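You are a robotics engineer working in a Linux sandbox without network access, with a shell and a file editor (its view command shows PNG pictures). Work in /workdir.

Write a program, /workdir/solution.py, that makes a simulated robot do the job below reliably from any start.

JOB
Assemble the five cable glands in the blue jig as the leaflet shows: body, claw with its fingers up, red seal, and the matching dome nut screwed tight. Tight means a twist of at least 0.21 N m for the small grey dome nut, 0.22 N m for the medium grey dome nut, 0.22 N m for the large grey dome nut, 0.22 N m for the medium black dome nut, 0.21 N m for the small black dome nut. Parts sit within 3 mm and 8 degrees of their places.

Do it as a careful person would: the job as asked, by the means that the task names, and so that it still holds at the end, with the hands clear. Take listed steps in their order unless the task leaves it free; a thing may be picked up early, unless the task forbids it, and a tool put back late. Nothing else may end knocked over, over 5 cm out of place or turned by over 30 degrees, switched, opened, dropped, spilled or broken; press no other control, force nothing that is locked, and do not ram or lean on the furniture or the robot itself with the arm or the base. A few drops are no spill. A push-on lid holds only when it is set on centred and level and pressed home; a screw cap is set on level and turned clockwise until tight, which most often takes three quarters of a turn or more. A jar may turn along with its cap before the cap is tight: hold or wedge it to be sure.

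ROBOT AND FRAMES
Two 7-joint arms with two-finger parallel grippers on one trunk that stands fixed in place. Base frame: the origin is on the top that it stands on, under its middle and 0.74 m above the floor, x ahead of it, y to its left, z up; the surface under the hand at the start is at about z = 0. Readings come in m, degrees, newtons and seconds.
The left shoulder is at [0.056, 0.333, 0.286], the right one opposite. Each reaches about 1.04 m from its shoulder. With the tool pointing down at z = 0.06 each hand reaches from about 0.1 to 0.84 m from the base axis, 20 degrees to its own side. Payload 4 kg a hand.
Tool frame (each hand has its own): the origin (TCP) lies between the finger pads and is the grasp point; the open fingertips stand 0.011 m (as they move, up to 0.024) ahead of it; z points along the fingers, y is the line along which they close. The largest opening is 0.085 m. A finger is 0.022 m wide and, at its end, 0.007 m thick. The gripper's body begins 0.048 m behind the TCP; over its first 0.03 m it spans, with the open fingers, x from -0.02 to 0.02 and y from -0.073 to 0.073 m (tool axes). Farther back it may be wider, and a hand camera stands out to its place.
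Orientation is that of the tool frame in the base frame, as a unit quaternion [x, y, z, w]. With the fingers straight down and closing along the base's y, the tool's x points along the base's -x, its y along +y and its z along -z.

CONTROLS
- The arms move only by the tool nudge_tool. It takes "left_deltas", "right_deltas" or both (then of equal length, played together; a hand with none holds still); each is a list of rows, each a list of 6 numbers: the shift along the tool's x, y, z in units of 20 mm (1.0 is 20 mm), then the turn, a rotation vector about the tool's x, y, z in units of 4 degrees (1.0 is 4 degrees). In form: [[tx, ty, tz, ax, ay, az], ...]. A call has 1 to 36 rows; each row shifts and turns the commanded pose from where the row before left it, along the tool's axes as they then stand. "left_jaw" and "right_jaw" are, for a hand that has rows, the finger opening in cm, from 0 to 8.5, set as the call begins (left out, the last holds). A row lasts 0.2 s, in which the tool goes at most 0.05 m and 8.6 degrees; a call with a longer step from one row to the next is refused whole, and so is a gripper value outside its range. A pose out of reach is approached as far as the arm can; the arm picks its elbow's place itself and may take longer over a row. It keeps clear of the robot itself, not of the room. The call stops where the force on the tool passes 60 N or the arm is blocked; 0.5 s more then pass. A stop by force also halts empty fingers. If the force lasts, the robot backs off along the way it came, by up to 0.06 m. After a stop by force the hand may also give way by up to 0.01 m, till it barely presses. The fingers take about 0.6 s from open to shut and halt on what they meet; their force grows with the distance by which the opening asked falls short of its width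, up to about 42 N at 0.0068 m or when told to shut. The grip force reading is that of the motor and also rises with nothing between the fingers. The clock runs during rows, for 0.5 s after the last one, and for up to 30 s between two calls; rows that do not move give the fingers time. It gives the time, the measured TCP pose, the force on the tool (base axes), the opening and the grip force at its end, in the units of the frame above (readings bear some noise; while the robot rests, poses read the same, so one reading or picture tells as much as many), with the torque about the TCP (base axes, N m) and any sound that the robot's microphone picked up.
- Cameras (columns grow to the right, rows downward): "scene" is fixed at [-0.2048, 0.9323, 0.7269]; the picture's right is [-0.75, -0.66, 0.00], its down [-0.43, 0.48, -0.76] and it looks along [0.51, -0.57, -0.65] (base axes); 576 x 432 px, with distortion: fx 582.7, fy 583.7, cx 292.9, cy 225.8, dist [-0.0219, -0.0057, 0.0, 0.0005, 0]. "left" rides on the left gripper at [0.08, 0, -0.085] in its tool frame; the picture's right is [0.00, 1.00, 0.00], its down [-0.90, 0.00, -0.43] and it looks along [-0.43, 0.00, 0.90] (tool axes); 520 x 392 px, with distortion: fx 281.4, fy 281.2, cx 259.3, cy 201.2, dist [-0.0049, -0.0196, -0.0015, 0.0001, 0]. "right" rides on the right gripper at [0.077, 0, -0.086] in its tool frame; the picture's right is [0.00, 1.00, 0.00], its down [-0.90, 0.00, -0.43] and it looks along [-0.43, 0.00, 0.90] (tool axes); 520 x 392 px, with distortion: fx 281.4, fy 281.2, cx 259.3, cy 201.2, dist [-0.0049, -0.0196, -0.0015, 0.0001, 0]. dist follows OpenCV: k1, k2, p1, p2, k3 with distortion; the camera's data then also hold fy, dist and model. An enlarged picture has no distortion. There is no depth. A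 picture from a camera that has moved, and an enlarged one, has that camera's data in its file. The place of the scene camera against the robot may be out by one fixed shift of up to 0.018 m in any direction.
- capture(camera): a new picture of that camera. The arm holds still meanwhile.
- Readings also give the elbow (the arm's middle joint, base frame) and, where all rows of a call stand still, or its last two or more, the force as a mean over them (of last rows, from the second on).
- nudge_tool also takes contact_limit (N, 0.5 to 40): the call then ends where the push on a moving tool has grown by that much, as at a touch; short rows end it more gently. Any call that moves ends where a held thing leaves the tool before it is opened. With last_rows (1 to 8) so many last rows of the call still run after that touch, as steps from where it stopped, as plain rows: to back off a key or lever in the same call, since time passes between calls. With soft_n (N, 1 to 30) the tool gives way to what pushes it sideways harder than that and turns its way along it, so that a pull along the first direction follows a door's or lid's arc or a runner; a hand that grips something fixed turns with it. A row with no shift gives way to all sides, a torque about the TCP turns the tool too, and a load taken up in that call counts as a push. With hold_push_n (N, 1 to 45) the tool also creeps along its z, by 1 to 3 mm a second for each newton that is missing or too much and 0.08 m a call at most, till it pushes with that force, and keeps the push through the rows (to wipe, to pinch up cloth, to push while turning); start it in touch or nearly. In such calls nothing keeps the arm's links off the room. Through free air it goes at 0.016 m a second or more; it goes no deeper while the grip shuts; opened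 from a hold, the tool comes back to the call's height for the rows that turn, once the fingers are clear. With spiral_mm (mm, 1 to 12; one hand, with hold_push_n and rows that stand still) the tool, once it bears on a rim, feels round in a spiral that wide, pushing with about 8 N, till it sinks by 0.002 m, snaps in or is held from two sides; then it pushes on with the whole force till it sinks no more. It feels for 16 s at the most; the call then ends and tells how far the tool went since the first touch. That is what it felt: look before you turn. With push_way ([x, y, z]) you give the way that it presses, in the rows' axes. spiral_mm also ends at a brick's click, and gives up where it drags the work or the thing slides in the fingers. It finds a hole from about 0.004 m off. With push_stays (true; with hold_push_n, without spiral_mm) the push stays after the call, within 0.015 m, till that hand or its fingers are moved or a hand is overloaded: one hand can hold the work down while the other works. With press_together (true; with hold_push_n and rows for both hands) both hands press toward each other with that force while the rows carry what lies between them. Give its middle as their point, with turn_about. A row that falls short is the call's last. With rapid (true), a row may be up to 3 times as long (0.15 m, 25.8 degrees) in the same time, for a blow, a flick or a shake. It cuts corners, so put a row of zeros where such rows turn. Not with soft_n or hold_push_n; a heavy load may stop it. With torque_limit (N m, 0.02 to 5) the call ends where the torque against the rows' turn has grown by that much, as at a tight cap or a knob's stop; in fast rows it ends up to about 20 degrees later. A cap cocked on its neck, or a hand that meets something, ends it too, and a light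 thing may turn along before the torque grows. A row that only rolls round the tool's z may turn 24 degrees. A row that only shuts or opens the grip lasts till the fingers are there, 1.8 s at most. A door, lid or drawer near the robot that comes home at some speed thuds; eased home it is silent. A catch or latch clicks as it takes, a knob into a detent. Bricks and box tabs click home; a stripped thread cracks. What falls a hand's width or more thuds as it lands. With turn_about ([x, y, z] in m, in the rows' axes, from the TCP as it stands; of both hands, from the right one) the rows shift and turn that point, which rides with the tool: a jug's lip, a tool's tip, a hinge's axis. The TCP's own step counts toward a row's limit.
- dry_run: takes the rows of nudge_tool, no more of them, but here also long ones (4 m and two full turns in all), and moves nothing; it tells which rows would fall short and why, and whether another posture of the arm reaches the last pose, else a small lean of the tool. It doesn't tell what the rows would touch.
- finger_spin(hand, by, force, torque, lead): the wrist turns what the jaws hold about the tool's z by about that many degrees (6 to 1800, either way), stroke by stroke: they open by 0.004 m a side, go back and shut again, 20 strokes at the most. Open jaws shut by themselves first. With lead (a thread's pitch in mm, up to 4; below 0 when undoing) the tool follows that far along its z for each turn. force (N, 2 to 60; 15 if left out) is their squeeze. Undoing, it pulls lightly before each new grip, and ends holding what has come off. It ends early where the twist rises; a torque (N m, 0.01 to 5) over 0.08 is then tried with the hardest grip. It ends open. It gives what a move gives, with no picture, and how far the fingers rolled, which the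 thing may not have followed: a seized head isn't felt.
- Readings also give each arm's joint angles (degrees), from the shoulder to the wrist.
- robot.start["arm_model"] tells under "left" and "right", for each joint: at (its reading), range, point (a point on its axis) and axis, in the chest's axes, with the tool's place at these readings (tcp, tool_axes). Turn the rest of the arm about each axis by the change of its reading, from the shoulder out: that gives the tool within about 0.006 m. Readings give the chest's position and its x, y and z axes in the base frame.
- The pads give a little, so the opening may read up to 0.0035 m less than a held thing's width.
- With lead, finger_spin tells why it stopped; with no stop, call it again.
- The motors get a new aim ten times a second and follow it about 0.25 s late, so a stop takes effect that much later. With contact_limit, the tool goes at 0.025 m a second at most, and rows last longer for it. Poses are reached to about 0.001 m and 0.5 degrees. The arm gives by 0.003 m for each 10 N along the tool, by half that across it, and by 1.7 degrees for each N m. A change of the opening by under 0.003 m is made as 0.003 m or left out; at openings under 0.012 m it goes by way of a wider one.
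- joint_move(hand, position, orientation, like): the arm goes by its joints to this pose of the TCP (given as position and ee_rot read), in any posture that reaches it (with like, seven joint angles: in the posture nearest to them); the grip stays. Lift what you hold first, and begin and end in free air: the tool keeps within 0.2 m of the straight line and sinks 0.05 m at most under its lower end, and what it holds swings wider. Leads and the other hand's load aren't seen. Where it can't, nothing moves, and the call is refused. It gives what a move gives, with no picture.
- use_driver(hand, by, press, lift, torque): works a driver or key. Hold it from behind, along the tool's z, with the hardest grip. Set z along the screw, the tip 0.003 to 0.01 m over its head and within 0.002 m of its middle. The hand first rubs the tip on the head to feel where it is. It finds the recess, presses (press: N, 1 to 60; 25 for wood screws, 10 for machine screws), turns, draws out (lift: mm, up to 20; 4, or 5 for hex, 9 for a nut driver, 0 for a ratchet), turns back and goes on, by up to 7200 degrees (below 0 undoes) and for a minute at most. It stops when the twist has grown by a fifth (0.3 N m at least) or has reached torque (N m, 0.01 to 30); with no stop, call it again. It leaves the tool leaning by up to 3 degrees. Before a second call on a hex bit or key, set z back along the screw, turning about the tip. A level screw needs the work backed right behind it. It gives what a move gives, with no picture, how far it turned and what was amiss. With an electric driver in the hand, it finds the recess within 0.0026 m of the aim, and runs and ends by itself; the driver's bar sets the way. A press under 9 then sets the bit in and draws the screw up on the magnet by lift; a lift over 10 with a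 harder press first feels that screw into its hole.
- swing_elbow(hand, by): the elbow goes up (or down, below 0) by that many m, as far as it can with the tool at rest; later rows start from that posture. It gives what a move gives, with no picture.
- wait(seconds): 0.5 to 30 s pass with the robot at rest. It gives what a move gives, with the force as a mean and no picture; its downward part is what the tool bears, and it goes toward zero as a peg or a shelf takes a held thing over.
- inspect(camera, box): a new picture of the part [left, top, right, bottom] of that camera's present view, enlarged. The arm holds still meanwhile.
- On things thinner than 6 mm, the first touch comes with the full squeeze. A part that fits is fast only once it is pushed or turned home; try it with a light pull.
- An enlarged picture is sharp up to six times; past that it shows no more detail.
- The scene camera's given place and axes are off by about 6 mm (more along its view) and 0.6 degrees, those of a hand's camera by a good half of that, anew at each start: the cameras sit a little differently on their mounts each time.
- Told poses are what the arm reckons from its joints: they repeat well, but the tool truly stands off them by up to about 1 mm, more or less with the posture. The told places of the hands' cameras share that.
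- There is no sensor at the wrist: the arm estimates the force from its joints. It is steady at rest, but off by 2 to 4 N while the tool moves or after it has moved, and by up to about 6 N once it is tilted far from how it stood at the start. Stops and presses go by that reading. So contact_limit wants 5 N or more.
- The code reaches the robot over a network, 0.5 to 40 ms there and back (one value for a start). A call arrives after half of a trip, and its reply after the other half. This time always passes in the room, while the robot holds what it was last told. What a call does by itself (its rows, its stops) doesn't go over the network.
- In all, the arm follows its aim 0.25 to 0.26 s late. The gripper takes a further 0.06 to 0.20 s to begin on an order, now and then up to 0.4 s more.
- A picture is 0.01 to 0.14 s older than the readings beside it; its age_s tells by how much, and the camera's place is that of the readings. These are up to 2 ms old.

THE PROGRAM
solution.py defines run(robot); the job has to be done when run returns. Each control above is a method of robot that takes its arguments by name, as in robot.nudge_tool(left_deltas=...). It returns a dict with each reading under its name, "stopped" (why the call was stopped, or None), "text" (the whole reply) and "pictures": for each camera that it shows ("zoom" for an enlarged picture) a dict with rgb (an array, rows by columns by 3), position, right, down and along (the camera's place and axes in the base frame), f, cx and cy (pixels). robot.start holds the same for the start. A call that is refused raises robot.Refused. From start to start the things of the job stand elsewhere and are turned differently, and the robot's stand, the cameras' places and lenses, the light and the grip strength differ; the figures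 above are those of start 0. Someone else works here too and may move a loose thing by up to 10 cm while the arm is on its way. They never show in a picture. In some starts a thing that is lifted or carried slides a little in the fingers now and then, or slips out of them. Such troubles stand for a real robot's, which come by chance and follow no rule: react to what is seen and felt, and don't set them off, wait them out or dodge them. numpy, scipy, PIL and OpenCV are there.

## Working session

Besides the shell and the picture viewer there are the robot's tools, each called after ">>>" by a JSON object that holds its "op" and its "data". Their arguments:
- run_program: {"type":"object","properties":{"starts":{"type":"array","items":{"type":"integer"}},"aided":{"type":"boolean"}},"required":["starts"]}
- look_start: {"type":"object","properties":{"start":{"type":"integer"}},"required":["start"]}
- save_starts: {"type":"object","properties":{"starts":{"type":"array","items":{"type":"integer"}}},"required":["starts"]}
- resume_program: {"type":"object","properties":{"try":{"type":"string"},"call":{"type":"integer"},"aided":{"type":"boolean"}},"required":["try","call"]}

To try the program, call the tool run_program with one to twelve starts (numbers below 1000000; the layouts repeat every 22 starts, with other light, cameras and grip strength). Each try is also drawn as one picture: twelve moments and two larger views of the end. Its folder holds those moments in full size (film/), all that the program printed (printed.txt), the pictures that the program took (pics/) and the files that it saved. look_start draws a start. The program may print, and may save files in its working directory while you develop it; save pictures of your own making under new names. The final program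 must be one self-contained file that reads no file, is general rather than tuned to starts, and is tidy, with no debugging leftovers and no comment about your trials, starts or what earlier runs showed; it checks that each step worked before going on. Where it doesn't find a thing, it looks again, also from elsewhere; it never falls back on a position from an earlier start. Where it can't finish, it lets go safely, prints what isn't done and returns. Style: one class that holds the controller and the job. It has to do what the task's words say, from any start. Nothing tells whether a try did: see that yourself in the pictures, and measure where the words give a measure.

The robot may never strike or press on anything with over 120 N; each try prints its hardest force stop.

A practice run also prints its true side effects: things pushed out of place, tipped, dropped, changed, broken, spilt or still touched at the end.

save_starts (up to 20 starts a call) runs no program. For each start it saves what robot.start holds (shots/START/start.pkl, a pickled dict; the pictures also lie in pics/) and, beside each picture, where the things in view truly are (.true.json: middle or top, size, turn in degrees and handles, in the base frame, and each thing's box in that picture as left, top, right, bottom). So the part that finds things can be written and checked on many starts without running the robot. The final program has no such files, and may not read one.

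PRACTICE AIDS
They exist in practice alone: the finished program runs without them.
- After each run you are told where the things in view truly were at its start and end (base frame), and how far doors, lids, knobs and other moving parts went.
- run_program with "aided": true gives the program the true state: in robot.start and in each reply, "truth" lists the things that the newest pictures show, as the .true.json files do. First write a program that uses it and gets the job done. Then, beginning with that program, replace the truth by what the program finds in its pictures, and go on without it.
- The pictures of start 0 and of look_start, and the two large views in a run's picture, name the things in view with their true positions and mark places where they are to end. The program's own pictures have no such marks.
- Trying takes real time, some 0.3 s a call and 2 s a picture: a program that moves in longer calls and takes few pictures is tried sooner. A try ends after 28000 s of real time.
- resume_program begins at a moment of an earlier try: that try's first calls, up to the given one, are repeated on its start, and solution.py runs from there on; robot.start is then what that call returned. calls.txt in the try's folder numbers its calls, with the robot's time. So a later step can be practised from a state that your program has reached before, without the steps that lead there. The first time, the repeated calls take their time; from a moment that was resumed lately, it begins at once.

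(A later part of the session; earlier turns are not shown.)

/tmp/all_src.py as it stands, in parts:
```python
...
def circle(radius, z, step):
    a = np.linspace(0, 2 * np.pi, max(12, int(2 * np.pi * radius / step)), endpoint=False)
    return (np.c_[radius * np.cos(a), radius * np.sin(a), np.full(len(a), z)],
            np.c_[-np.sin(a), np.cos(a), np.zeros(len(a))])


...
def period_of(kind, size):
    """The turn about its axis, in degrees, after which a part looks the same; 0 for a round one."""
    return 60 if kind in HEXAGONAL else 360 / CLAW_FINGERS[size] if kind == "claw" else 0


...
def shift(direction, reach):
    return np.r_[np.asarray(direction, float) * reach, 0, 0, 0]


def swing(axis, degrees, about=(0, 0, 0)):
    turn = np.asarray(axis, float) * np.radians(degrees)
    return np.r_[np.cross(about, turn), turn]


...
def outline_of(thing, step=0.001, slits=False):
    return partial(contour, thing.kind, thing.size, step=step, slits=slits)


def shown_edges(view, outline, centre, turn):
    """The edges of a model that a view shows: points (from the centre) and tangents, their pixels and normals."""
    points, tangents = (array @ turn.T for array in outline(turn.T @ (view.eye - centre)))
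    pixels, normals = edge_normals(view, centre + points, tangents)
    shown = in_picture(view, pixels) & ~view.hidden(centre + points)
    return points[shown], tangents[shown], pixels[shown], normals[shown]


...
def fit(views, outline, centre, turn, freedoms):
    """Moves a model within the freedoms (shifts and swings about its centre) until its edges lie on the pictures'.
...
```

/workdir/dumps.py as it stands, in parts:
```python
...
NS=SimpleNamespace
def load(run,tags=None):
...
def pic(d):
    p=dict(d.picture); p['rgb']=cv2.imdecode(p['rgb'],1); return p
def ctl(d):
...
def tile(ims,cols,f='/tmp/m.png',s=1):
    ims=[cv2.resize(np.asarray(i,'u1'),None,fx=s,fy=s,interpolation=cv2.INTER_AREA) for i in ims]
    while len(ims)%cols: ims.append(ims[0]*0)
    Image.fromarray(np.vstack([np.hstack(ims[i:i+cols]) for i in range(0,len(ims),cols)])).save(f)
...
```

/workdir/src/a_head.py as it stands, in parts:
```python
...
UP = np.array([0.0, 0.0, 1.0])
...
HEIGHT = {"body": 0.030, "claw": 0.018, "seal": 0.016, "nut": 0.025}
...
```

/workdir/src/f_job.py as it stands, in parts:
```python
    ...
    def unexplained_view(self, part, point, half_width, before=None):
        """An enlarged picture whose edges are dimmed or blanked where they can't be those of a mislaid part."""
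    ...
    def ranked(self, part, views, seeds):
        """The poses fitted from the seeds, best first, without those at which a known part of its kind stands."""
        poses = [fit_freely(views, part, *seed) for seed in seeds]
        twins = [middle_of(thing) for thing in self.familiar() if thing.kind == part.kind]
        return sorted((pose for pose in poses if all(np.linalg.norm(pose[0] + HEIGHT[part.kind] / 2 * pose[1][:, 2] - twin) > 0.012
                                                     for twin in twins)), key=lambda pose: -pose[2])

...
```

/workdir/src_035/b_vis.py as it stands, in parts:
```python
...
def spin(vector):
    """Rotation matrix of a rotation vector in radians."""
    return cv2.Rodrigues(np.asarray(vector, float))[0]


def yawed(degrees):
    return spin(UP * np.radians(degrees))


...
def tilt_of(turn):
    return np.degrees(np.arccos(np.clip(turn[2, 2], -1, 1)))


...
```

```bash
cd /workdir && for s in 1012 1008 1011; do echo "== $s"; grep -E "DROP|ERROR|MISLAID|RECOVERED|GAVE|STEP|pinned|rescue|seated" runs/036_start$s/log.txt | tail -22 | cut -c1-150; done
```

```text
== 1012
1368 DROP seal 1 False [0.324, 0.241]
1368   MISLAID seal 1 [0.325, 0.241, 0.073] None
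1368 STEP seal 1 True False
1376   pinned [0.37, 0.277, 0.001] tilt 2 0.83 low 0.2
1376 RECOVERED seal 1 [0.37, 0.277, 0.0]
1399   seated seal 1 0.80 [1.09, 0.27] tilt 2.5 0.81
1399 STEP seal 1 True True
1427   seated claw 0 0.56 [-1.17, 0.93] tilt 0.8 0.54
1427 STEP claw 0 False True
1454 DROP seal 0 False [0.262, 0.475]
1454   MISLAID seal 0 [0.263, 0.474, 0.073] None
1454 STEP seal 0 False False
1475   pinned [0.177, 0.496, 0.007] tilt 76 0.65 low 0.3
1475   rescue None
1502   pinned [0.177, 0.496, 0.006] tilt 76 0.72 low -0.3
1502   rescue ('11.04', 0.02, 0.034, 64, [-0.004, 0.002, 0.023])
1535   MISLAID seal 0 [0.407, 0.627, -0.01] None
1546   pinned [0.407, 0.626, 0.007] tilt 73 0.71 low 0.6
1546   rescue ('0.27', np.float64(0.02), 0.034, 63, [-0.012, -0.0, 0.024])
1574   MISLAID seal 0 [0.403, 0.634, -0.0] None
1585   pinned [0.402, 0.635, 0.001] tilt 1 0.87 low 0.7
1585 RECOVERED seal 0 [0.402, 0.635, 0.0]
== 1008
1113   pinned [0.402, 0.195, 0.0] tilt 2 0.84 low 0.1
1113 RECOVERED seal 1 [0.402, 0.195, 0.0]
1136   seated seal 1 0.77 [0.125, 0.198] tilt 2.3 0.78
1136 STEP seal 1 True True
1170 STEP claw 0 False False
1184 DROP claw 0 False [0.293, 0.65]
1184   MISLAID claw 0 [0.293, 0.649, 0.073] None
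1184 STEP claw 0 False False
1225   pinned [0.138, 0.501, 0.001] tilt 1 0.60 low 0.5
1225 RECOVERED claw 0 [0.138, 0.501, 0.0]
1275 STEP claw 0 False False
1277   seated body 0 0.38 [-0.818, 0.489] tilt 1.5 0.40
1277   MISLAID body 0 [0.292, 0.649, 0.006] None
1290   pinned [0.291, 0.648, 0.007] tilt 4 0.41 low 5.8
1328   pinned [0.291, 0.648, 0.007] tilt 2 0.45 low 6.8
1414   pinned [0.275, 0.355, 0.041] tilt 72 0.38 low 27.7
1456 GAVE UP body 0
1485   seated claw 0 0.51 [-1.31, -0.31] tilt 0.6 0.51
1485 STEP claw 0 True True
1520 ERROR seal 0 [-0.08, 1.22, 0.0]
1528   seated seal 0 0.76 [0.07, -0.71] tilt 0.7 0.76
1528 STEP seal 0 True True
== 1011
1328 DROP seal 0 False [0.318, 0.412]
1328   MISLAID seal 0 [0.318, 0.412, 0.073] None
1328 STEP seal 0 True False
1337   pinned [0.314, 0.373, 0.023] tilt 177 0.89 low 6.4
1337   rescue None
1353   pinned [0.313, 0.372, 0.023] tilt 177 0.91 low 6.4
1353   rescue None
1375   pinned [0.313, 0.372, 0.023] tilt 177 0.91 low 7.0
1375   rescue ('23.44', np.float64(0.013), 0.034, 150, [-0.002, -0.0, 0.019])
1413   MISLAID seal 0 [0.157, 0.582, 0.014] None
1428   pinned [0.155, 0.581, 0.007] tilt 76 0.81 low -0.2
1428   rescue ('0.33', np.float64(0.02), 0.034, 66, [-0.012, 0.0, 0.024])
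1455   MISLAID seal 0 [0.163, 0.615, 0.001] None
1474   pinned [0.162, 0.615, 0.001] tilt 1 0.89 low 0.6
1474 RECOVERED seal 0 [0.162, 0.615, 0.0]
1496   seated seal 0 0.83 [-0.391, -0.475] tilt 0.2 0.84
1496 STEP seal 0 True True
1511 DROP nut 2 False [0.379, 0.48]
1511   MISLAID nut 2 [0.38, 0.48, 0.072] None
1511 STEP nut 2 False False
1523   pinned [0.368, 0.47, 0.001] tilt 0 0.84 low 0.4
1523 RECOVERED nut 2 [0.368, 0.47, 0.0]
```

```bash
cd /workdir && echo == 1012; grep -n -E "DROP|ERROR|MISLAID|RECOVERED|GAVE|STEP|pinned|rescue|seated|close|examine" runs/036_start1012/log.txt | awk '/claw 2/{f=1} f' | head -40 | cut -c1-190; echo == 1011;  grep -n -E "DROP|ERROR|MISLAID|RECOVERED|GAVE|STEP|pinned|rescue|seated|close|examine" runs/036_start1011/log.txt | grep -B22 "GAVE" | cut -c1-190
```

```text
== 1012
250:840 DROP claw 2 False [0.293, 0.395]
251:840   MISLAID claw 2 [0.293, 0.394, 0.061] None
252:840 STEP claw 2 False False
253:843   close [([0.29, 0.387, 0.009], 7, 0.41), ([0.29, 0.386, 0.025], 168, 0.35), ([0.291, 0.396, 0.024], 153, 0.32)]
254:854   close [([0.292, 0.391, 0.033], 29, 0.5), ([0.291, 0.387, 0.009], 7, 0.3), ([0.291, 0.386, 0.027], 167, 0.25)]
255:854   pinned [0.292, 0.391, 0.033] tilt 29 0.50 low 23.7
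256:873 examine claw 2 [0.292, 0.375, 0.0] [([0.285, 0.404, 0.01], 171, 0.49), ([0.285, 0.402, 0.009], 11, 0.47), ([0.207, 0.524, 0.049], 156, 0.46)]
257:883   close [([0.292, 0.386, 0.024], 154, 0.36), ([0.286, 0.395, 0.02], 123, 0.27), ([0.283, 0.403, 0.001], 12, 0.27)]
258:894   close [([0.182, 0.542, 0.011], 14, 0.38), ([0.185, 0.541, 0.03], 167, 0.38), ([0.187, 0.539, 0.016], 13, 0.35)]
259:906   close [([0.185, 0.541, 0.028], 170, 0.37), ([0.182, 0.541, 0.01], 12, 0.36), ([0.184, 0.545, 0.007], 23, 0.32)]
260:922 examine claw 2 [0.114, 0.437, 0.0] [([0.177, 0.474, 0.03], 13, 0.5), ([0.246, 0.339, 0.037], 94, 0.47), ([0.176, 0.474, 0.027], 162, 0.47)]
261:932   close [([0.175, 0.469, 0.015], 166, 0.41), ([0.173, 0.465, -0.003], 16, 0.4), ([0.178, 0.474, 0.03], 11, 0.34)]
262:942   close [([0.175, 0.469, 0.015], 166, 0.36), ([0.174, 0.466, 0.0], 16, 0.31), ([0.18, 0.465, 0.006], 51, 0.25)]
263:960   close [([0.246, 0.34, 0.039], 95, 0.32), ([0.251, 0.324, 0.017], 103, 0.28), ([0.239, 0.288, 0.009], 88, 0.25)]
264:974 examine claw 2 [0.482, 0.374, 0.0] [([0.328, 0.33, -0.002], 29, 0.33), ([0.348, 0.334, 0.036], 29, 0.32), ([0.345, 0.334, 0.03], 152, 0.31)]
265:983 examine claw 2 [0.293, 0.605, 0.0] [([0.188, 0.548, 0.015], 148, 0.43), ([0.186, 0.547, 0.012], 30, 0.43), ([0.211, 0.555, 0.045], 23, 0.41)]
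266:993   close [([0.184, 0.541, 0.024], 170, 0.4), ([0.179, 0.542, 0.007], 20, 0.37), ([0.184, 0.547, 0.008], 144, 0.34)]
267:1007   close [([0.179, 0.543, 0.001], 15, 0.33), ([0.185, 0.54, 0.025], 170, 0.32), ([0.182, 0.536, -0.0], 36, 0.3)]
268:1024 examine claw 2 [0.292, 0.135, 0.0] [([0.294, 0.314, 0.034], 43, 0.37), ([0.293, 0.312, 0.032], 32, 0.34), ([0.295, 0.304, 0.049], 157, 0.33)]
269:1034 examine claw 2 [0.483, 0.604, 0.0] [([0.335, 0.566, 0.016], 152, 0.38), ([0.325, 0.564, -0.002], 28, 0.37), ([0.356, 0.572, 0.055], 152, 0.33)]
270:1043 examine claw 2 [0.083, 0.605, 0.0] [([0.172, 0.477, 0.027], 32, 0.57), ([0.17, 0.482, 0.039], 150, 0.56), ([0.177, 0.468, 0.01], 32, 0.56)]
271:1051   close [([0.175, 0.473, 0.019], 151, 0.41), ([0.178, 0.466, 0.002], 21, 0.4), ([0.175, 0.47, 0.019], 167, 0.37)]
272:1065   close [([0.175, 0.47, 0.016], 167, 0.41), ([0.178, 0.468, -0.001], 11, 0.34), ([0.177, 0.465, 0.007], 32, 0.32)]
273:1065   pinned [0.175, 0.47, 0.016] tilt 167 0.41 low -5.8
274:1085 examine claw 2 [0.482, 0.134, 0.0] [([0.33, 0.01, 0.004], 9, 0.12), ([0.369, -0.002, 0.014], 81, 0.08), ([0.661, 0.169, 0.042], 46, 0.01)]
275:1093 examine claw 2 [0.082, 0.135, 0.0] [([-0.087, 0.133, 0.028], 65, 0.35), ([0.223, 0.028, 0.032], 93, 0.34), ([0.234, 0.028, 0.002], 92, 0.33)]
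276:1093 GAVE UP claw 2
285:1114 DROP claw 1 False [0.306, 0.47]
286:1114   MISLAID claw 1 [0.306, 0.47, 0.06] None
287:1114 STEP claw 1 False False
288:1116   close [([0.296, 0.4, 0.049], 157, 0.51), ([0.292, 0.393, 0.033], 26, 0.41), ([0.296, 0.474, 0.045], 163, 0.37)]
289:1128   close [([0.297, 0.401, 0.052], 156, 0.31), ([0.295, 0.397, 0.039], 128, 0.3), ([0.286, 0.386, 0.018], 38, 0.3)]
290:1142 examine claw 1 [0.292, 0.375, 0.0] [([0.367, 0.481, 0.013], 166, 0.98), ([0.367, 0.478, 0.025], 166, 0.96), ([0.368, 0.485, -0.004], 12, 0.94)]
291:1151   close [([0.367, 0.48, 0.019], 171, 0.83), ([0.366, 0.48, 0.015], 9, 0.73), ([0.367, 0.481, 0.02], 165, 0.69)]
292:1162   close [([0.367, 0.48, 0.019], 180, 0.85), ([0.367, 0.48, 0.001], 0, 0.73), ([0.366, 0.481, 0.025], 152, 0.54)]
293:1162   pinned [0.367, 0.48, 0.019] tilt 180 0.85 low 0.7
294:1162   rescue ('17.63', np.float64(0.0289), 0.043, 130, [-0.004, 0.0, 0.018])
303:1204   MISLAID claw 1 [0.187, 0.633, 0.015] None
305:1212   close [([0.194, 0.636, 0.012], 95, 0.74), ([0.218, 0.644, 0.01], 86, 0.53), ([0.212, 0.642, 0.006], 55, 0.44)]
306:1222   close [([0.196, 0.637, 0.015], 90, 0.76), ([0.218, 0.644, 0.015], 86, 0.47), ([0.198, 0.636, 0.013], 67, 0.23)]
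== 1011
197:518 ERROR claw 2 [-0.16, -2.44, 0.0]
214:531   seated claw 2 0.64 [-0.98, 0.11] tilt 0.1 0.65
215:531 STEP claw 2 False True
222:545 ERROR seal 2 [1.86, 0.02, 0.0]
229:552   seated seal 2 0.87 [-1.21, -0.82] tilt 1.2 0.85
230:552 STEP seal 2 False True
239:566 DROP claw 1 False [0.294, 0.572]
240:566   MISLAID claw 1 [0.294, 0.571, 0.071] None
241:566 STEP claw 1 False False
242:569   close [([0.254, 0.569, 0.017], 125, 0.35), ([0.332, 0.548, 0.017], 98, 0.27), ([0.332, 0.556, 0.016], 105, 0.27)]
243:576 examine claw 1 [0.292, 0.475, 0.0] [([0.295, 0.423, 0.048], 29, 0.51), ([0.294, 0.421, 0.038], 149, 0.5), ([0.293, 0.42, 0.039], 162, 0.49)]
244:585   close [([0.294, 0.419, 0.039], 173, 0.4), ([0.293, 0.418, 0.026], 4, 0.38), ([0.295, 0.423, 0.045], 20, 0.35)]
245:598   close [([0.294, 0.42, 0.043], 173, 0.34), ([0.293, 0.418, 0.026], 7, 0.34), ([0.247, 0.405, -0.009], 96, 0.17)]
246:614 examine claw 1 [0.292, 0.705, 0.0] [([0.397, 0.61, 0.038], 31, 0.41), ([0.402, 0.609, 0.025], 155, 0.4), ([0.408, 0.6, 0.008], 62, 0.38)]
247:622 examine claw 1 [0.482, 0.475, 0.0] [([0.395, 0.611, 0.022], 155, 0.44), ([0.394, 0.62, 0.002], 25, 0.42), ([0.398, 0.614, 0.012], 143, 0.4)]
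248:630   close [([0.395, 0.616, 0.009], 36, 0.35), ([0.403, 0.615, 0.008], 31, 0.33), ([0.401, 0.607, 0.009], 7, 0.31)]
249:638 examine claw 1 [0.482, 0.705, 0.0] [([0.4, 0.618, 0.015], 33, 0.34), ([0.414, 0.614, 0.051], 22, 0.34), ([0.412, 0.618, 0.051], 41, 0.33)]
250:646 examine claw 1 [0.082, 0.475, 0.0] [([0.166, 0.317, -0.006], 47, 0.24), ([0.157, 0.34, 0.039], 156, 0.13), ([0.155, 0.344, 0.041], 97, 0.12)]
251:655 examine claw 1 [0.082, 0.705, 0.0] [([0.239, 0.621, 0.003], 65, 0.32), ([0.224, 0.633, 0.04], 64, 0.26), ([0.256, 0.638, 0.005], 31, 0.25)]
252:667 examine claw 1 [0.293, 0.235, 0.0] [([0.299, 0.336, 0.044], 155, 0.39), ([0.294, 0.338, 0.025], 11, 0.38), ([0.294, 0.415, 0.03], 29, 0.38)]
253:675 examine claw 1 [0.483, 0.235, 0.0] [([0.424, 0.349, 0.045], 9, 0.38), ([0.425, 0.365, 0.029], 165, 0.38), ([0.423, 0.348, 0.064], 154, 0.36)]
254:684 examine claw 1 [0.088, 0.213, 0.0] [([0.162, 0.317, 0.029], 142, 0.18), ([0.164, 0.327, 0.015], 37, 0.15), ([0.159, 0.306, 0.044], 142, 0.15)]
255:684 GAVE UP claw 1
```

```bash
cd /workdir && sed -n '/^1184 DROP/,/^1290/p' runs/036_start1008/log.txt | cut -c1-200 | head -50; cat dumps.py | head -30
```

```text
1184 DROP claw 0 False [0.293, 0.65]
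1184   MISLAID claw 0 [0.293, 0.649, 0.073] None
1184 STEP claw 0 False False
1187   close [([0.295, 0.682, 0.039], 86, 0.4), ([0.304, 0.691, 0.015], 94, 0.39), ([0.295, 0.7, 0.041], 94, 0.37)]
1196   close [([0.303, 0.693, -0.004], 88, 0.34), ([0.304, 0.691, 0.014], 93, 0.33), ([0.295, 0.682, 0.039], 89, 0.31)]
1206 examine claw 0 [0.292, 0.705, 0.0] [([0.331, 0.61, 0.048], 29, 0.25), ([0.335, 0.608, 0.049], 3, 0.25), ([0.335, 0.61, 0.068], 151, 0.21)]
1211 examine claw 0 [0.292, 0.475, 0.0] [([0.118, 0.5, -0.013], 149, 0.73), ([0.11, 0.499, -0.025], 30, 0.6), ([0.158, 0.509, 0.005], 21, 0.51)]
1218   close [([0.138, 0.501, 0.021], 161, 0.46), ([0.139, 0.502, 0.001], 4, 0.45), ([0.138, 0.501, 0.019], 173, 0.44)]
1225   close [([0.138, 0.501, 0.001], 1, 0.6), ([0.138, 0.501, 0.018], 179, 0.51), ([0.144, 0.5, 0.009], 53, 0.22)]
1225   pinned [0.138, 0.501, 0.001] tilt 1 0.60 low 0.5
1225 RECOVERED claw 0 [0.138, 0.501, 0.0]
1233 look claw 0 [0.207, 0.562]  slant 11
1250 look claw 0 [0.136, 0.501] claw0:0.84 slant 2
1250   refine claw 0.86 [0.196, 0.282] off [1.35, -0.43, 0.76]
1250   plan ('0.56', 0.014, np.True_, -12)
1259   hover 0.67 [-0.546, 0.331] off [-0.407, -0.171, 0.374]
1262   lower left 0.3 [-0.304, 0.205] [-0.1, -0.3, -0.2] None
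1263   grip -1.3 18.7 0.43 [-0.743, 0.24]
1264   carry 0 1 5 gap 0.025
1266   track 0.70 0.0 off [-0.009, 0.136, -0.18]
1266   aside 14
1266   refine body 0.37 [0.333, -0.291] off [-0.022, 0.062, -0.682]
1266   carry 0 1 4 gap 0.044
1266   set down [0.162, 0.62, 0.035] tilt 0 lean -12 0.4
1266   carry 0 1 4 gap 0.044
1268   track 0.72 0.0 off [-0.229, -0.18, -0.123]
1272   lower left 0.4 [0.112, 0.094] [-0.4, 0.1, -0.4] None
1272   track 0.77 0.2 off [0.011, -0.426, -0.664]
1275 STEP claw 0 False False
1277   seated body 0 0.38 [-0.818, 0.489] tilt 1.5 0.40
1277   MISLAID body 0 [0.292, 0.649, 0.006] None
1279   close [([0.293, 0.649, 0.031], 174, 0.42), ([0.291, 0.648, 0.006], 4, 0.41), ([0.256, 0.652, 0.038], 99, 0.34)]
1290   close [([0.291, 0.648, 0.007], 4, 0.41), ([0.293, 0.649, 0.031], 174, 0.38), ([0.252, 0.644, 0.014], 105, 0.35)]
from dev import *
import pickle
NS=SimpleNamespace
def load(run,tags=None):
    out=[]
    if not os.path.exists(f'/workdir/runs/{run}/views.pkl'): return out
    with open(f'/workdir/runs/{run}/views.pkl','rb') as f:
        while True:
            try: d=pickle.load(f)
            except EOFError: break
            d=NS(**d); d.run=run
            if tags is None or getattr(d,'tag',None) in tags: out.append(d)
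    return out
def pic(d):
    p=dict(d.picture); p['rgb']=cv2.imdecode(p['rgb'],1); return p
def ctl(d):
    g=GlandAssembler.__new__(GlandAssembler); g.state=dict(d.state,t=d.t); g.jig=d.jig; g.boards=d.boards; g.clutter=d.clutter; g.camera_error=d.error
    g.note=lambda *a:None; g.dump=lambda *a,**k:None; g.held=None; g.rescues=[]; g.opening=0.03
    g.pockets=[t for t in d.things if t.kind=='pocket']; 
    for k in g.pockets: k.stack=[]
    g.parts=[]
    for t in d.things:
        if t.kind=='pocket': continue
        k=[k for k in g.pockets if np.linalg.norm((k.centre-t.centre)[:2])<0.006 and t.centre[2]>0.003]
        (k[0].stack if k else g.parts).append(t)
    P,R=g.pose(); c=make_camera(d.picture,d.error); m=getattr(d,'mount',None) or NS(eye=R.T@(c.eye-P),axes=c.axes@R); g.__class__=type('G',(GlandAssembler,),dict(mount=m)); g.mountings=[]; g.first_places=[t.centre for t in d.things if t.kind!="pocket"]; g.aim=(P,R)
    g.picture=lambda *a,**k: g.viewed(pic(d))
    return g
def tile(ims,cols,f='/tmp/m.png',s=1):
    ims=[cv2.resize(np.asarray(i,'u1'),None,fx=s,fy=s,interpolation=cv2.INTER_AREA) for i in ims]
```

```bash
cd /workdir && cat > v1.py <<'EOF'
from dumps import *
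ims=[]
for run,ts in (("036_start1011",(560,600)),("036_start1008",(1180,1295)),("036_start1012",(838,860))):
    ds=[d for d in load(run,("close",)) if ts[0]<=d.t<=ts[1]]
    print(run,[(round(d.t),d.point.round(3).tolist()) for d in ds])
    if run.endswith("1008"): ds=[d for d in ds if d.t<1200 or d.t>1270]
    ims+= [pic(d)['rgb'] for d in ds][:4 if run.endswith("1008") else 2 if run.endswith("1012") else 3]
tile(ims,3,s=0.9)
EOF
python3 v1.py; sed -n '/^def fit_freely/,/^def /p;/^def likely_poses/,/^def /p;/^def distinct/,/^def /p;/^def flipped/,/^def /p' src/c_find.py src/b_vis.py
```

```text
036_start1011 [(569, [0.293, 0.576, 0.03]), (585, [0.298, 0.427, 0.056]), (598, [0.293, 0.418, 0.03])]
036_start1008 [(1187, [0.295, 0.654, 0.03]), (1196, [0.295, 0.691, 0.04]), (1218, [0.131, 0.501, 0.008]), (1225, [0.137, 0.499, 0.013]), (1279, [0.292, 0.649, 0.021]), (1290, [0.291, 0.649, 0.016])]
036_start1012 [(843, [0.294, 0.397, 0.03]), (854, [0.291, 0.388, 0.018])]
def likely_poses(view, part, point, cells, pitch):
    """Foot points and rotations, best first, at which a part may lie with its middle about as high as a point near it.

    The picture is laid out so that a part keeps its shape all over it, and matched with the part in every attitude.
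    """
    height = view.eye[2] - point[2]
    offset = (point - view.eye)[:2]
    middle = unit(offset) * height * np.arcsinh(np.linalg.norm(offset) / height)
    chart = grid(middle - cells * pitch / 2, middle + (cells - 0.5) * pitch / 2, 0, pitch)
    points = view.eye - height * UP + unit(chart) * height * np.sinh(np.linalg.norm(chart, axis=-1, keepdims=True) / height)
    rgb, valid = flatten(view, points)
    field = edge_field(rgb, valid)[0] * (valid * sample(view.unexplained, project(view, points)))[..., None]
    field = cv2.GaussianBlur(field.astype(np.float32), (0, 0), 0.0008 / pitch)
    spectrum, matches = fft2(field[..., 0] + 1j * field[..., 1]), []
    for turn, edges, tangents in attitudes(part.kind, part.size):
        places = np.rint(edges[:, :2] / (1 - edges[:, 2:] / height) / pitch).astype(int) % cells
        kernel = np.zeros((cells, cells), np.complex64)
        np.add.at(kernel, tuple(places.T), (unit(tangents[:, :2]) @ [1, -1j]) ** 2 / len(edges))
        score = ifft2(spectrum * fft2(kernel).conj()).real
        spot = points[np.unravel_index(score.argmax(), score.shape)]
        turn = spin(np.cross(UP, unit(view.eye - spot))) @ turn
        matches.append((score.max(), spot - HEIGHT[part.kind] / 2 * turn[:, 2], turn))
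    return [match[1:] for match in sorted(matches, key=lambda match: -match[0])]


def distinct(poses, part, count):
def distinct(poses, part, count):
    """The first poses of a part that differ from one another in place or attitude."""
    kept = []
    for pose in poses:
        if len(kept) < count and not any(np.linalg.norm(pose[0] - other[0]) < HEIGHT[part.kind]
                                         and pose[1][:, 2] @ other[1][:, 2] > 0.93 for other in kept):
            kept.append(pose)
    return kept


def fit_freely(views, part, centre, turn, eye):
def fit_freely(views, part, centre, turn, eye):
    """Fits a part in all its freedoms, from a pose that is about right as seen from eye."""
    outline, half = outline_of(part, 0.0015, slits=True), HEIGHT[part.kind] / 2
    ray = unit(eye - centre - half * turn[:, 2])
    across = unit(np.cross(ray, [1, 0, 0]))
    sides = across, np.cross(ray, across)
    centre, turn, _ = fit(views, outline, centre, turn, [shift(ray, 0.03 if len(views) > 1 else 0.018)])
    centre, turn, _ = fit(views, outline, centre, turn, [shift(side, 0.002) for side in sides] + [swing(ray, 12, half * turn[:, 2])])
    roll = [swing(turn[:, 2], min(20, period_of(part.kind, part.size) / 2))] * (part.kind != "seal")
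    centre, turn, _ = fit(views, outline, centre, turn, [swing(axis, 12, half * turn[:, 2]) for axis in turn.T[:2]] + roll)
    centre, turn, score = fit(views, outline, centre, turn, [shift(axis, 0.001) for axis in np.eye(3)]
                              + [swing(axis, 4, half * turn[:, 2]) for axis in turn.T[:2 + len(roll)]])
    shown = len(shown_edges(views[-1], outline, centre, turn)[0]) / max(len(outline(turn.T @ (views[-1].eye - centre))[0]), 1)
    return centre, turn, score * min(shown / 0.5, 1)


def flipped(part, centre, turn):
def flipped(part, centre, turn):
    return centre + HEIGHT[part.kind] * turn[:, 2], turn * [1, -1, -1]


def girth(part):
```

View /tmp/m.png

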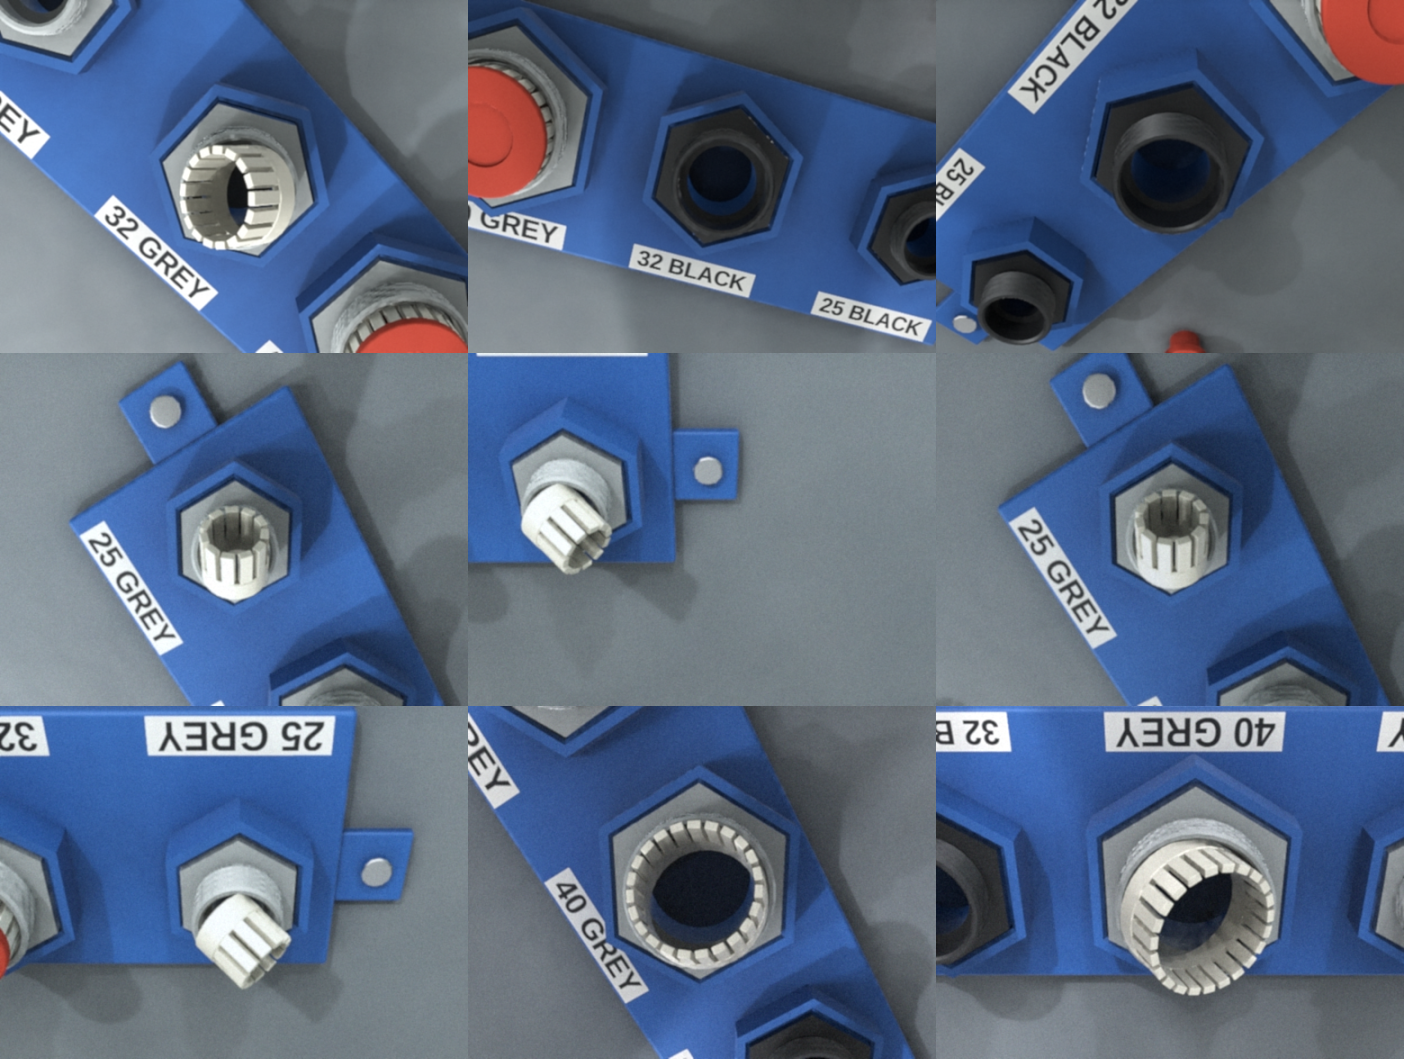

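```bash
cd /workdir && cat > v2.py <<'EOF'
from dumps import *
import time
for run,ts in (("036_start1011",(569,)),("036_start1008",(1187,1196)),("036_start1008",(1279,1290)),("036_start1012",(843,854))):
    ds=[d for d in load(run,("close",)) if round(d.t) in ts]
    views=[]
    for d in ds:
        g=ctl(d); part=d.thing if hasattr(d,'thing') else None
        if part is None: print(vars(d).keys())
        size={"036_start1011":1,"036_start1008":0,"036_start1012":2}[run]
        part=NS(kind="claw",size=size,black=False)
        pk=min(g.pockets,key=lambda k:np.linalg.norm(k.centre[:2]-d.point[:2]))
        if not pk.stack:
            pk.stack=[NS(kind="body",size=size,black=False,centre=pk.centre+0.006*UP,turn=pk.turn)]
        v=g.unexplained_view(part,d.point,0.07); views.append(v)
        t0=time.time()
        seeds=[]
        for yaw in range(0,360,45):
            turn=yawed(yaw)@spin([0,np.radians(28),0])
            seeds.append((pk.centre+0.0405*UP-HEIGHT["claw"]/2*turn[:,2],turn,v.eye))
        poses=g.ranked(part,views,seeds)
        print(run,round(d.t),[((p[0]+0.009*p[1][:,2]).round(4).tolist(),round(tilt_of(p[1])),round(p[2],2)) for p in poses[:3]],"%.1f s"%(time.time()-t0))
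EOF
python3 v2.py; sed -n '/^def fit(/,/^def /p;/^def outline_of/,/^def /p;/^def takes/,/^def /p' src/b_vis.py src/c_find.py
```

```text
dict_keys(['tag', 't', 'part', 'picture', 'error', 'state', 'things', 'jig', 'mount', 'truth', 'boards', 'clutter', 'point', 'n', 'best', 'run'])
036_start1011 569 [([0.2935, 0.5705, 0.0411], 30, 0.27), ([0.291, 0.5727, 0.0404], 30, 0.24), ([0.2903, 0.5715, 0.0388], 17, 0.22)] 1.5 s
dict_keys(['tag', 't', 'part', 'picture', 'error', 'state', 'things', 'jig', 'mount', 'truth', 'boards', 'clutter', 'point', 'n', 'best', 'run'])
036_start1008 1187 [([0.2903, 0.6475, 0.0415], 31, 0.26), ([0.292, 0.6508, 0.0433], 20, 0.22), ([0.2913, 0.6504, 0.0412], 31, 0.22)] 1.0 s
dict_keys(['tag', 't', 'part', 'picture', 'error', 'state', 'things', 'jig', 'mount', 'truth', 'boards', 'clutter', 'point', 'n', 'best', 'run'])
036_start1008 1196 [([0.2963, 0.6443, 0.03], 48, 0.19), ([0.2922, 0.6493, 0.0387], 28, 0.18), ([0.2798, 0.6556, 0.0628], 28, 0.15)] 1.9 s
dict_keys(['tag', 't', 'part', 'picture', 'error', 'state', 'things', 'jig', 'mount', 'truth', 'boards', 'clutter', 'point', 'n', 'best', 'run'])
036_start1008 1279 [([0.2917, 0.6479, 0.0443], 33, 0.23), ([0.2926, 0.65, 0.0411], 22, 0.21), ([0.2913, 0.6476, 0.0435], 30, 0.21)] 1.3 s
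dict_keys(['tag', 't', 'part', 'picture', 'error', 'state', 'things', 'jig', 'mount', 'truth', 'boards', 'clutter', 'point', 'n', 'best', 'run'])
036_start1008 1290 [([0.2872, 0.6502, 0.0483], 55, 0.3), ([0.2939, 0.6489, 0.037], 26, 0.23), ([0.295, 0.6497, 0.034], 28, 0.19)] 2.2 s
dict_keys(['tag', 't', 'part', 'picture', 'error', 'state', 'things', 'jig', 'mount', 'truth', 'boards', 'clutter', 'point', 'n', 'best', 'run'])
036_start1012 843 [([0.2926, 0.395, 0.04], 29, 0.5), ([0.2921, 0.393, 0.0382], 20, 0.35), ([0.2944, 0.3946, 0.0397], 29, 0.3)] 1.7 s
dict_keys(['tag', 't', 'part', 'picture', 'error', 'state', 'things', 'jig', 'mount', 'truth', 'boards', 'clutter', 'point', 'n', 'best', 'run'])
036_start1012 854 [([0.2928, 0.3951, 0.0409], 29, 0.48), ([0.2939, 0.3955, 0.0352], 30, 0.25), ([0.2926, 0.3945, 0.0412], 19, 0.22)] 3.4 s
def outline_of(thing, step=0.001, slits=False):
    return partial(contour, thing.kind, thing.size, step=step, slits=slits)


def shown_edges(view, outline, centre, turn):
def fit(views, outline, centre, turn, freedoms):
    """Moves a model within the freedoms (shifts and swings about its centre) until its edges lie on the pictures'.

    outline(eye) gives the model's edges in its own frame. Up to four freedoms are searched from end to end,
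    more are only followed downhill. Returns the centre, the rotation and the mean edge response.
    """
    freedoms = np.array(freedoms)
    count = {1: 41, 2: 21, 3: 13, 4: 9}.get(len(freedoms), 0)
    trials = np.array(list(product(np.linspace(-1, 1, count), repeat=len(freedoms))), np.float32)
    scale, polishes = 1.0, 3 if count else 6
    while True:
        seen = []
        for view in views:
            points, _, pixels, normals = shown_edges(view, outline, centre, turn)
            if len(points) < 20:
                return centre, turn, 0.0
            moved = centre + points + 1e-2 * (freedoms[:, None, :3] + np.cross(freedoms[:, None, 3:], points))
            seen.append((view, pixels, normals, ((project(view, moved) - pixels) * normals).sum(-1) * 1e2))
        if not polishes:
            return centre, turn, float(np.mean([edge_response(*edges[:3]).mean() for edges in seen]))
        slopes = np.hstack([edges[3] for edges in seen])
        spacing = np.sqrt((slopes ** 2).mean(1)).max() * scale * 2 / (count - 1)
        if spacing > 0.5:
            response = sum(summed_response(*edges, trials @ (slope * scale).astype(np.float32), spacing) for *edges, slope in seen)
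            step = scale * trials[response.argmax()]
            scale *= 2.6 / (count - 1)
        else:
            offset, weight = np.hstack([nearest_edges(*edges[:3], max(3.0, polishes)) for edges in seen])
            weighted = slopes * weight / (1 + (offset / max(polishes - 2, 1)) ** 2)
            step = np.linalg.solve(weighted @ slopes.T + 10 * np.eye(len(slopes)), weighted @ offset)
            polishes -= 1
        move = step @ freedoms
        centre, turn = centre + move[:3], spin(move[3:]) @ turn


def traced(view, outline, centre, turn):
def takes(pocket, part):
    return needs_of(pocket)[:1] == [sort_of(part)]


def overlap(part, other):
```

```bash
cd /workdir && cat src/b_vis.py | sed -n 60,300p
```

```text
    r = np.hypot(x, y)
    hit = np.zeros(r.shape, bool)
    for solids, extent in ((form.tubes, r), (form.hexagons, hex_radius(x, y))):
        for inner, outer, low, high in solids:
            hit |= (extent > inner + slack) & (extent < outer - slack) & (z > low + slack) & (z < high - slack)
    if form.dome:
        radius, height = form.dome
        hit |= np.hypot(r - radius, z - height) < DOME - slack
    return hit


def line(start, end, step):
    count = max(2, int(np.linalg.norm(end - start) / step))
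    points = start + (end - start) * ((np.arange(count) + 0.5) / count)[:, None]
    return points, np.tile(unit(end - start), (count, 1))


def circle(radius, z, step):
    a = np.linspace(0, 2 * np.pi, max(12, int(2 * np.pi * radius / step)), endpoint=False)
    return (np.c_[radius * np.cos(a), radius * np.sin(a), np.full(len(a), z)],
            np.c_[-np.sin(a), np.cos(a), np.zeros(len(a))])


def hex_corners(flat, z):
    a = np.radians(np.arange(30, 391, 60))
    return np.c_[np.cos(a), np.sin(a), 0 * a] * flat / 0.8660254 + z * UP


def joined(curves):
    return tuple(np.vstack(column) for column in zip(*curves))


def as_seen(points, eye):
    """The points as a camera at eye sees them, laid on the plane through the origin that faces it."""
    across = unit(np.cross(eye, [0.3, 0.7, 0.1]))
    flat = (points - eye) * (eye @ eye) / ((eye - points) @ eye)[:, None]
    return flat @ np.array([across, np.cross(unit(eye), across)]).T


def dome_outline(form, eye, step):
    radius, height = form.dome
    rings = [(radius + DOME * np.cos(a), height + DOME * np.sin(a)) for a in np.radians(np.arange(0, 91, 15))]
    points = np.vstack([circle(r, z, r / 10)[0] for r, z in rings + [(radius + DOME, form.loops[0][1])]])
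    corners = points[cv2.convexHull(as_seen(points, eye).astype(np.float32), returnPoints=False).ravel()]
    sides = np.roll(corners, -1, 0) - corners
    ends = np.cumsum(np.linalg.norm(sides, axis=1))
    marks = np.arange(0, ends[-1], step)
    i = np.searchsorted(ends, marks)
    points = corners[i] + sides[i] - unit(sides[i]) * (ends[i] - marks)[:, None]
    above = points[:, 2] > form.loops[0][1] + 0.0005
    return points[above], unit(sides[i])[above]


def edges_of(form, eye, step):
    """All edges and silhouettes of a form seen from eye, hidden ones too, each as points and tangents."""
    curves = [circle(radius, z, step) for radius, z in form.circles + form.underside * bool(unit(eye)[2] < 0.4)]
    for flat, z in form.loops:
        corners = hex_corners(flat, z)
        curves.append(joined(line(corners[i], corners[i + 1], step) for i in range(6)))
    if form.dome:
        curves.append(dome_outline(form, eye, step))
    distance, bearing = np.hypot(*eye[:2]), np.arctan2(eye[1], eye[0])
    if distance > max(0.05, 0.3 * abs(eye[2])):
        for _, flat, low, high in form.hexagons:
            curves.append(joined(line(a, b, step) for a, b in zip(hex_corners(flat, low)[:6], hex_corners(flat, high))))
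        for _, radius, low, high in form.tubes[:0 if form.dome else 2]:
            sides = [radius * np.array([np.cos(a), np.sin(a), 0])
                     for a in bearing + np.arccos(radius / distance) * np.array([1, -1])]
            curves.append(joined(line(side + low * UP, side + high * UP, step) for side in sides))
    return curves


def covered(form, points, eye):
    rays = points[:, None] + unit(eye - points)[:, None] * np.arange(0.0008, 0.05, 0.0014)[:, None]
    return inside(form, rays).any(1)


def period_of(kind, size):
    """The turn about its axis, in degrees, after which a part looks the same; 0 for a round one."""
    return 60 if kind in HEXAGONAL else 360 / CLAW_FINGERS[size] if kind == "claw" else 0


def slitted(points, tangents, size, step):
    """A claw's edges with the gaps between its fingers cut in."""
    period, half = np.radians(period_of("claw", size)), SLIT / 2 / RING[size]
    solid = (abs(wrap(np.arctan2(points[:, 1], points[:, 0]), period)) > 1.5 * half) | (points[:, 2] < HEIGHT["claw"] - 0.0002)
    sides = [RING[size] * np.array([np.cos(a), np.sin(a), 0]) for gap in np.arange(CLAW_FINGERS[size]) * period for a in (gap - half, gap + half)]
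    return joined([(points[solid], tangents[solid])] + [line(side + COLLAR * UP, side + HEIGHT["claw"] * UP, 2 * step) for side in sides])


def contour(kind, size, eye, step=0.001, slits=False):
    """Points and tangents of the edges of a thing that show from eye, evenly spread in the picture, in its own frame."""
    form = shape(kind, size)
    points, tangents = joined(edges_of(form, eye, step))
    if slits and kind == "claw":
        points, tangents = slitted(points, tangents, size, step)
    length = np.linalg.norm(np.cross(tangents, unit(eye - points)), axis=1) * ~covered(form, points, eye)
    kept = np.flatnonzero(np.diff(np.floor(np.cumsum(length) + 0.5), prepend=0))
    if abs(unit(eye)[2]) < 0.5:
        kept = np.delete(kept, cKDTree(as_seen(points[kept], eye)).query_pairs(0.45 * step, output_type="ndarray")[:, 1])
    return points[kept], tangents[kept]


@lru_cache(maxsize=None)
def skin(kind, size):
    """Points on the outside of a part, in its own frame."""
    form = shape(kind, size)
    rings = [circle(outer, z, outer / 3.9)[0] for _, outer, low, high in form.tubes for z in np.linspace(low, high, 5)]
    rings += [hex_corners(outer, z) for _, outer, low, high in form.hexagons for z in np.linspace(low, high, 5)]
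    return np.vstack(rings)


def middle_of(part):
    return part.centre + HEIGHT[part.kind] / 2 * part.turn[:, 2]


def heading_of(turn):
    return np.degrees(np.arctan2(turn[1, 0], turn[0, 0]))


def tilt_of(turn):
    return np.degrees(np.arccos(np.clip(turn[2, 2], -1, 1)))


# ---------------------------------------------------------------- pictures

def edge_field(rgb, valid=None):
    """Edge direction as a doubled angle, scaled to at most 1 for a plain edge; also the edge strength."""
    smooth = cv2.GaussianBlur(np.sqrt(rgb + 6), (0, 0), 0.8)
    dx, dy = cv2.Sobel(smooth, -1, 1, 0) / 8, cv2.Sobel(smooth, -1, 0, 1) / 8
    xx, yy, xy = (dx * dx).mean(2), (dy * dy).mean(2), (dx * dy).mean(2)
    floor = 5 * np.quantile((xx + yy)[valid], 0.4) + 0.07 ** 2
    return (np.dstack([xx - yy, 2 * xy]) / (xx + yy + floor)[..., None]).astype(np.float32), np.dstack([xx, yy, xy])


def make_camera(picture, error):
    """The camera of a picture, corrected by error: a shift and a turn in the camera's own axes."""
    axes = unit(np.array([picture["right"], picture["down"], picture["along"]], float))
    return SimpleNamespace(
        eye=np.array(picture["position"], float) + axes.T @ error[:3], axes=spin(error[3:]) @ axes,
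        focus=np.array([picture["f"], picture.get("fy", picture["f"])]),
        centre=np.array([picture["cx"], picture["cy"]]), bend=picture.get("dist", [0, 0])[:2])


def make_view(picture, error=np.zeros(6)):
    view = make_camera(picture, error)
    view.picture, view.rgb = picture, np.asarray(picture["rgb"], np.float32)
    view.edges, view.tensor = edge_field(view.rgb)
    view.hidden = lambda points: np.zeros(len(points), bool)
    return view


def project(view, points):
    local = (points - view.eye) @ view.axes.T
    flat = local[..., :2] / np.maximum(local[..., 2:], 1e-3)
    r2 = np.minimum((flat ** 2).sum(-1, keepdims=True), 2.0)
    return flat * (1 + view.bend[0] * r2 + view.bend[1] * r2 ** 2) * view.focus + view.centre


def in_picture(view, pixels, border=2):
    return ((pixels >= border) & (pixels <= np.array(view.rgb.shape[1::-1]) - 1 - border)).all(-1)


def on_plane(view, pixels, z):
    rays = np.c_[(np.atleast_2d(pixels) - view.centre) / view.focus, np.ones(len(np.atleast_2d(pixels)))] @ view.axes
    return view.eye + rays * (z - view.eye[2]) / np.minimum(rays[:, 2:], -0.2)


def sample(image, pixels):
    pixels = pixels.astype(np.float32)
    grid = pixels.reshape(-1, pixels.shape[-2], 2)
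    return cv2.remap(image, grid, None, cv2.INTER_LINEAR).reshape(pixels.shape[:-1] + image.shape[2:])


def edge_normals(view, points, tangents):
    pixels = project(view, points)
    along = unit(project(view, points + 1e-4 * tangents) - pixels)
    return pixels, np.stack([along[..., 1], -along[..., 0]], -1)


def edge_response(view, pixels, normals):
    """How plainly an edge with the given normals shows at the pixels, from -1 to 1."""
    field = sample(view.edges, pixels)
    nx, ny = normals[..., 0], normals[..., 1]
    return field[..., 0] * (nx * nx - ny * ny) + field[..., 1] * 2 * nx * ny


def nearest_edges(view, pixels, normals, reach):
    """Offset along the normals to the strongest edge within reach pixels, and how plain that edge is."""
    steps = np.linspace(-reach, reach, 13)
    tensor = sample(view.tensor, pixels[:, None] + normals[:, None] * steps[:, None])
    nx, ny = normals[:, :1], normals[:, 1:]
    strength = np.sqrt(np.maximum(tensor[..., 0] * nx * nx + tensor[..., 1] * ny * ny + 2 * tensor[..., 2] * nx * ny, 0))
    peak = strength.argmax(1)
    rows, k = np.arange(len(peak)), np.clip(peak, 1, 11)
    before, at, after = strength[rows, k - 1], strength[rows, k], strength[rows, k + 1]
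    offset = steps[k] + (steps[1] - steps[0]) * np.clip((after - before) / (4 * at - 2 * before - 2 * after + 1e-9), -1, 1)
    plain = edge_response(view, pixels + normals * offset[:, None], normals)
    return offset, np.maximum(plain, 0) * (k == peak)


def shift(direction, reach):
    return np.r_[np.asarray(direction, float) * reach, 0, 0, 0]


def swing(axis, degrees, about=(0, 0, 0)):
    turn = np.asarray(axis, float) * np.radians(degrees)
    return np.r_[np.cross(about, turn), turn]


def level_freedoms(thing, reach, degrees=6):
    return [shift((1, 0, 0), reach), shift((0, 1, 0), reach)] + [swing(thing.turn[:, 2], degrees)] * (thing.kind in HEXAGONAL)


def outline_of(thing, step=0.001, slits=False):
    return partial(contour, thing.kind, thing.size, step=step, slits=slits)


def shown_edges(view, outline, centre, turn):
    """The edges of a model that a view shows: points (from the centre) and tangents, their pixels and normals."""
    points, tangents = (array @ turn.T for array in outline(turn.T @ (view.eye - centre)))
    pixels, normals = edge_normals(view, centre + points, tangents)
    shown = in_picture(view, pixels) & ~view.hidden(centre + points)
    return points[shown], tangents[shown], pixels[shown], normals[shown]


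def summed_response(view, pixels, normals, offsets, spacing):
    """The edge response summed over the pixels, for each row of offsets along their normals."""
    reach = int(np.abs(offsets).max()) + 2
    along = normals[:, None] * np.arange(-reach, reach + 1)[:, None]
    profile = cv2.GaussianBlur(edge_response(view, pixels[:, None] + along, normals[:, None]),
                               (int(spacing) * 2 + 3, 1), 0.35 * spacing + 0.3)
    return profile[np.arange(len(pixels)), np.rint(offsets).astype(int) + reach].sum(1)


def fit(views, outline, centre, turn, freedoms):
    """Moves a model within the freedoms (shifts and swings about its centre) until its edges lie on the pictures'.

    outline(eye) gives the model's edges in its own frame. Up to four freedoms are searched from end to end,
    more are only followed downhill. Returns the centre, the rotation and the mean edge response.
    """
```

```bash
cd /workdir && cat > v3.py <<'EOF'
from dumps import *
import time
ims=[]
for run,ts in (("036_start1011",(569,)),("036_start1008",(1187,1196)),("036_start1008",(1279,1290)),("036_start1012",(843,854))):
    ds=[d for d in load(run,("close",)) if round(d.t) in ts]
    views=[]
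    for d in ds:
        g=ctl(d)
        size={"036_start1011":1,"036_start1008":0,"036_start1012":2}[run]
        part=NS(kind="claw",size=size,black=False)
        pk=min(g.pockets,key=lambda k:np.linalg.norm(k.centre[:2]-d.point[:2]))
        if not pk.stack:
            pk.stack=[NS(kind="body",size=size,black=False,centre=pk.centre+0.006*UP,turn=pk.turn)]
        v=g.unexplained_view(part,d.point,0.07); views.append(v)
        t0=time.time()
        seeds=[]
        for yaw in range(0,360,15):
          for tilt in (20,30,40):
            turn=yawed(yaw)@spin([0,np.radians(tilt),0])
            c,r,s=fit(views,outline_of(part,0.0015,slits=True),pk.centre+0.0405*UP-HEIGHT["claw"]/2*turn[:,2],turn,[shift((1,0,0),.002),shift((0,1,0),.002),swing(turn[:,2],period_of("claw",size)/2)])
            c,r,s=fit(views,outline_of(part,0.0015,slits=True),c,r,[shift(a,.001) for a in np.eye(3)]+[swing(a,4,.009*r[:,2]) for a in r.T])
            seeds.append((c,r,s,yaw,tilt))
        poses=sorted(seeds,key=lambda p:-p[2])
        print(run,round(d.t),[((p[0]+0.009*p[1][:,2]-pk.centre).round(4).tolist(),round(tilt_of(p[1])),round(p[2],2),p[3:]) for p in poses[:2]],"%.1f s"%(time.time()-t0))
        c,r=poses[0][:2]
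        px=shown_edges(v,outline_of(part,0.0015,slits=True),c,r)[2]
        m=px.mean(0).astype(int); 
        im=cv2.resize(v.rgb.astype('u1'),None,fx=2,fy=2); e=np.linalg.norm(v.edges,axis=-1); em=cv2.resize(np.dstack([e*255]*3).astype('u1'),None,fx=2,fy=2)
        for p in px:
            cv2.circle(im,tuple(np.rint(2*p+.5).astype(int).tolist()),1,(255,0,0),-1)
        cut=lambda a:np.pad(a,((200,200),(200,200),(0,0)))[2*m[1]+200-170:2*m[1]+200+170,2*m[0]+200-170:2*m[0]+200+170]
        ims+=[cut(im),cut(em)]
tile(ims,4)
EOF
python3 v3.py
```

```text
036_start1011 569 [([-0.0015, 0.0001, 0.0399], 42, 0.52, (120, 40)), ([-0.0015, 0.0, 0.0396], 42, 0.5, (135, 40))] 6.8 s
036_start1008 1187 [([0.0004, 0.0007, 0.0409], 46, 0.31, (60, 40)), ([-0.0013, -0.0023, 0.0403], 29, 0.25, (60, 30))] 4.8 s
036_start1008 1196 [([0.0006, 0.001, 0.0417], 54, 0.47, (60, 40)), ([0.0014, 0.0009, 0.041], 44, 0.35, (75, 40))] 8.7 s
036_start1008 1279 [([0.0006, 0.0007, 0.0404], 31, 0.26, (240, 30)), ([0.0007, 0.0007, 0.0405], 32, 0.24, (225, 30))] 4.4 s
036_start1008 1290 [([0.0009, 0.0009, 0.0417], 48, 0.38, (60, 40)), ([0.0014, 0.0005, 0.0406], 46, 0.32, (75, 40))] 9.2 s
036_start1012 843 [([0.0001, 0.0001, 0.04], 29, 0.5, (90, 30)), ([0.0001, 0.0001, 0.04], 29, 0.46, (75, 30))] 8.0 s
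036_start1012 854 [([0.0003, 0.0003, 0.0409], 29, 0.49, (90, 30)), ([0.0003, 0.0003, 0.0409], 29, 0.49, (75, 30))] 16.2 s
```

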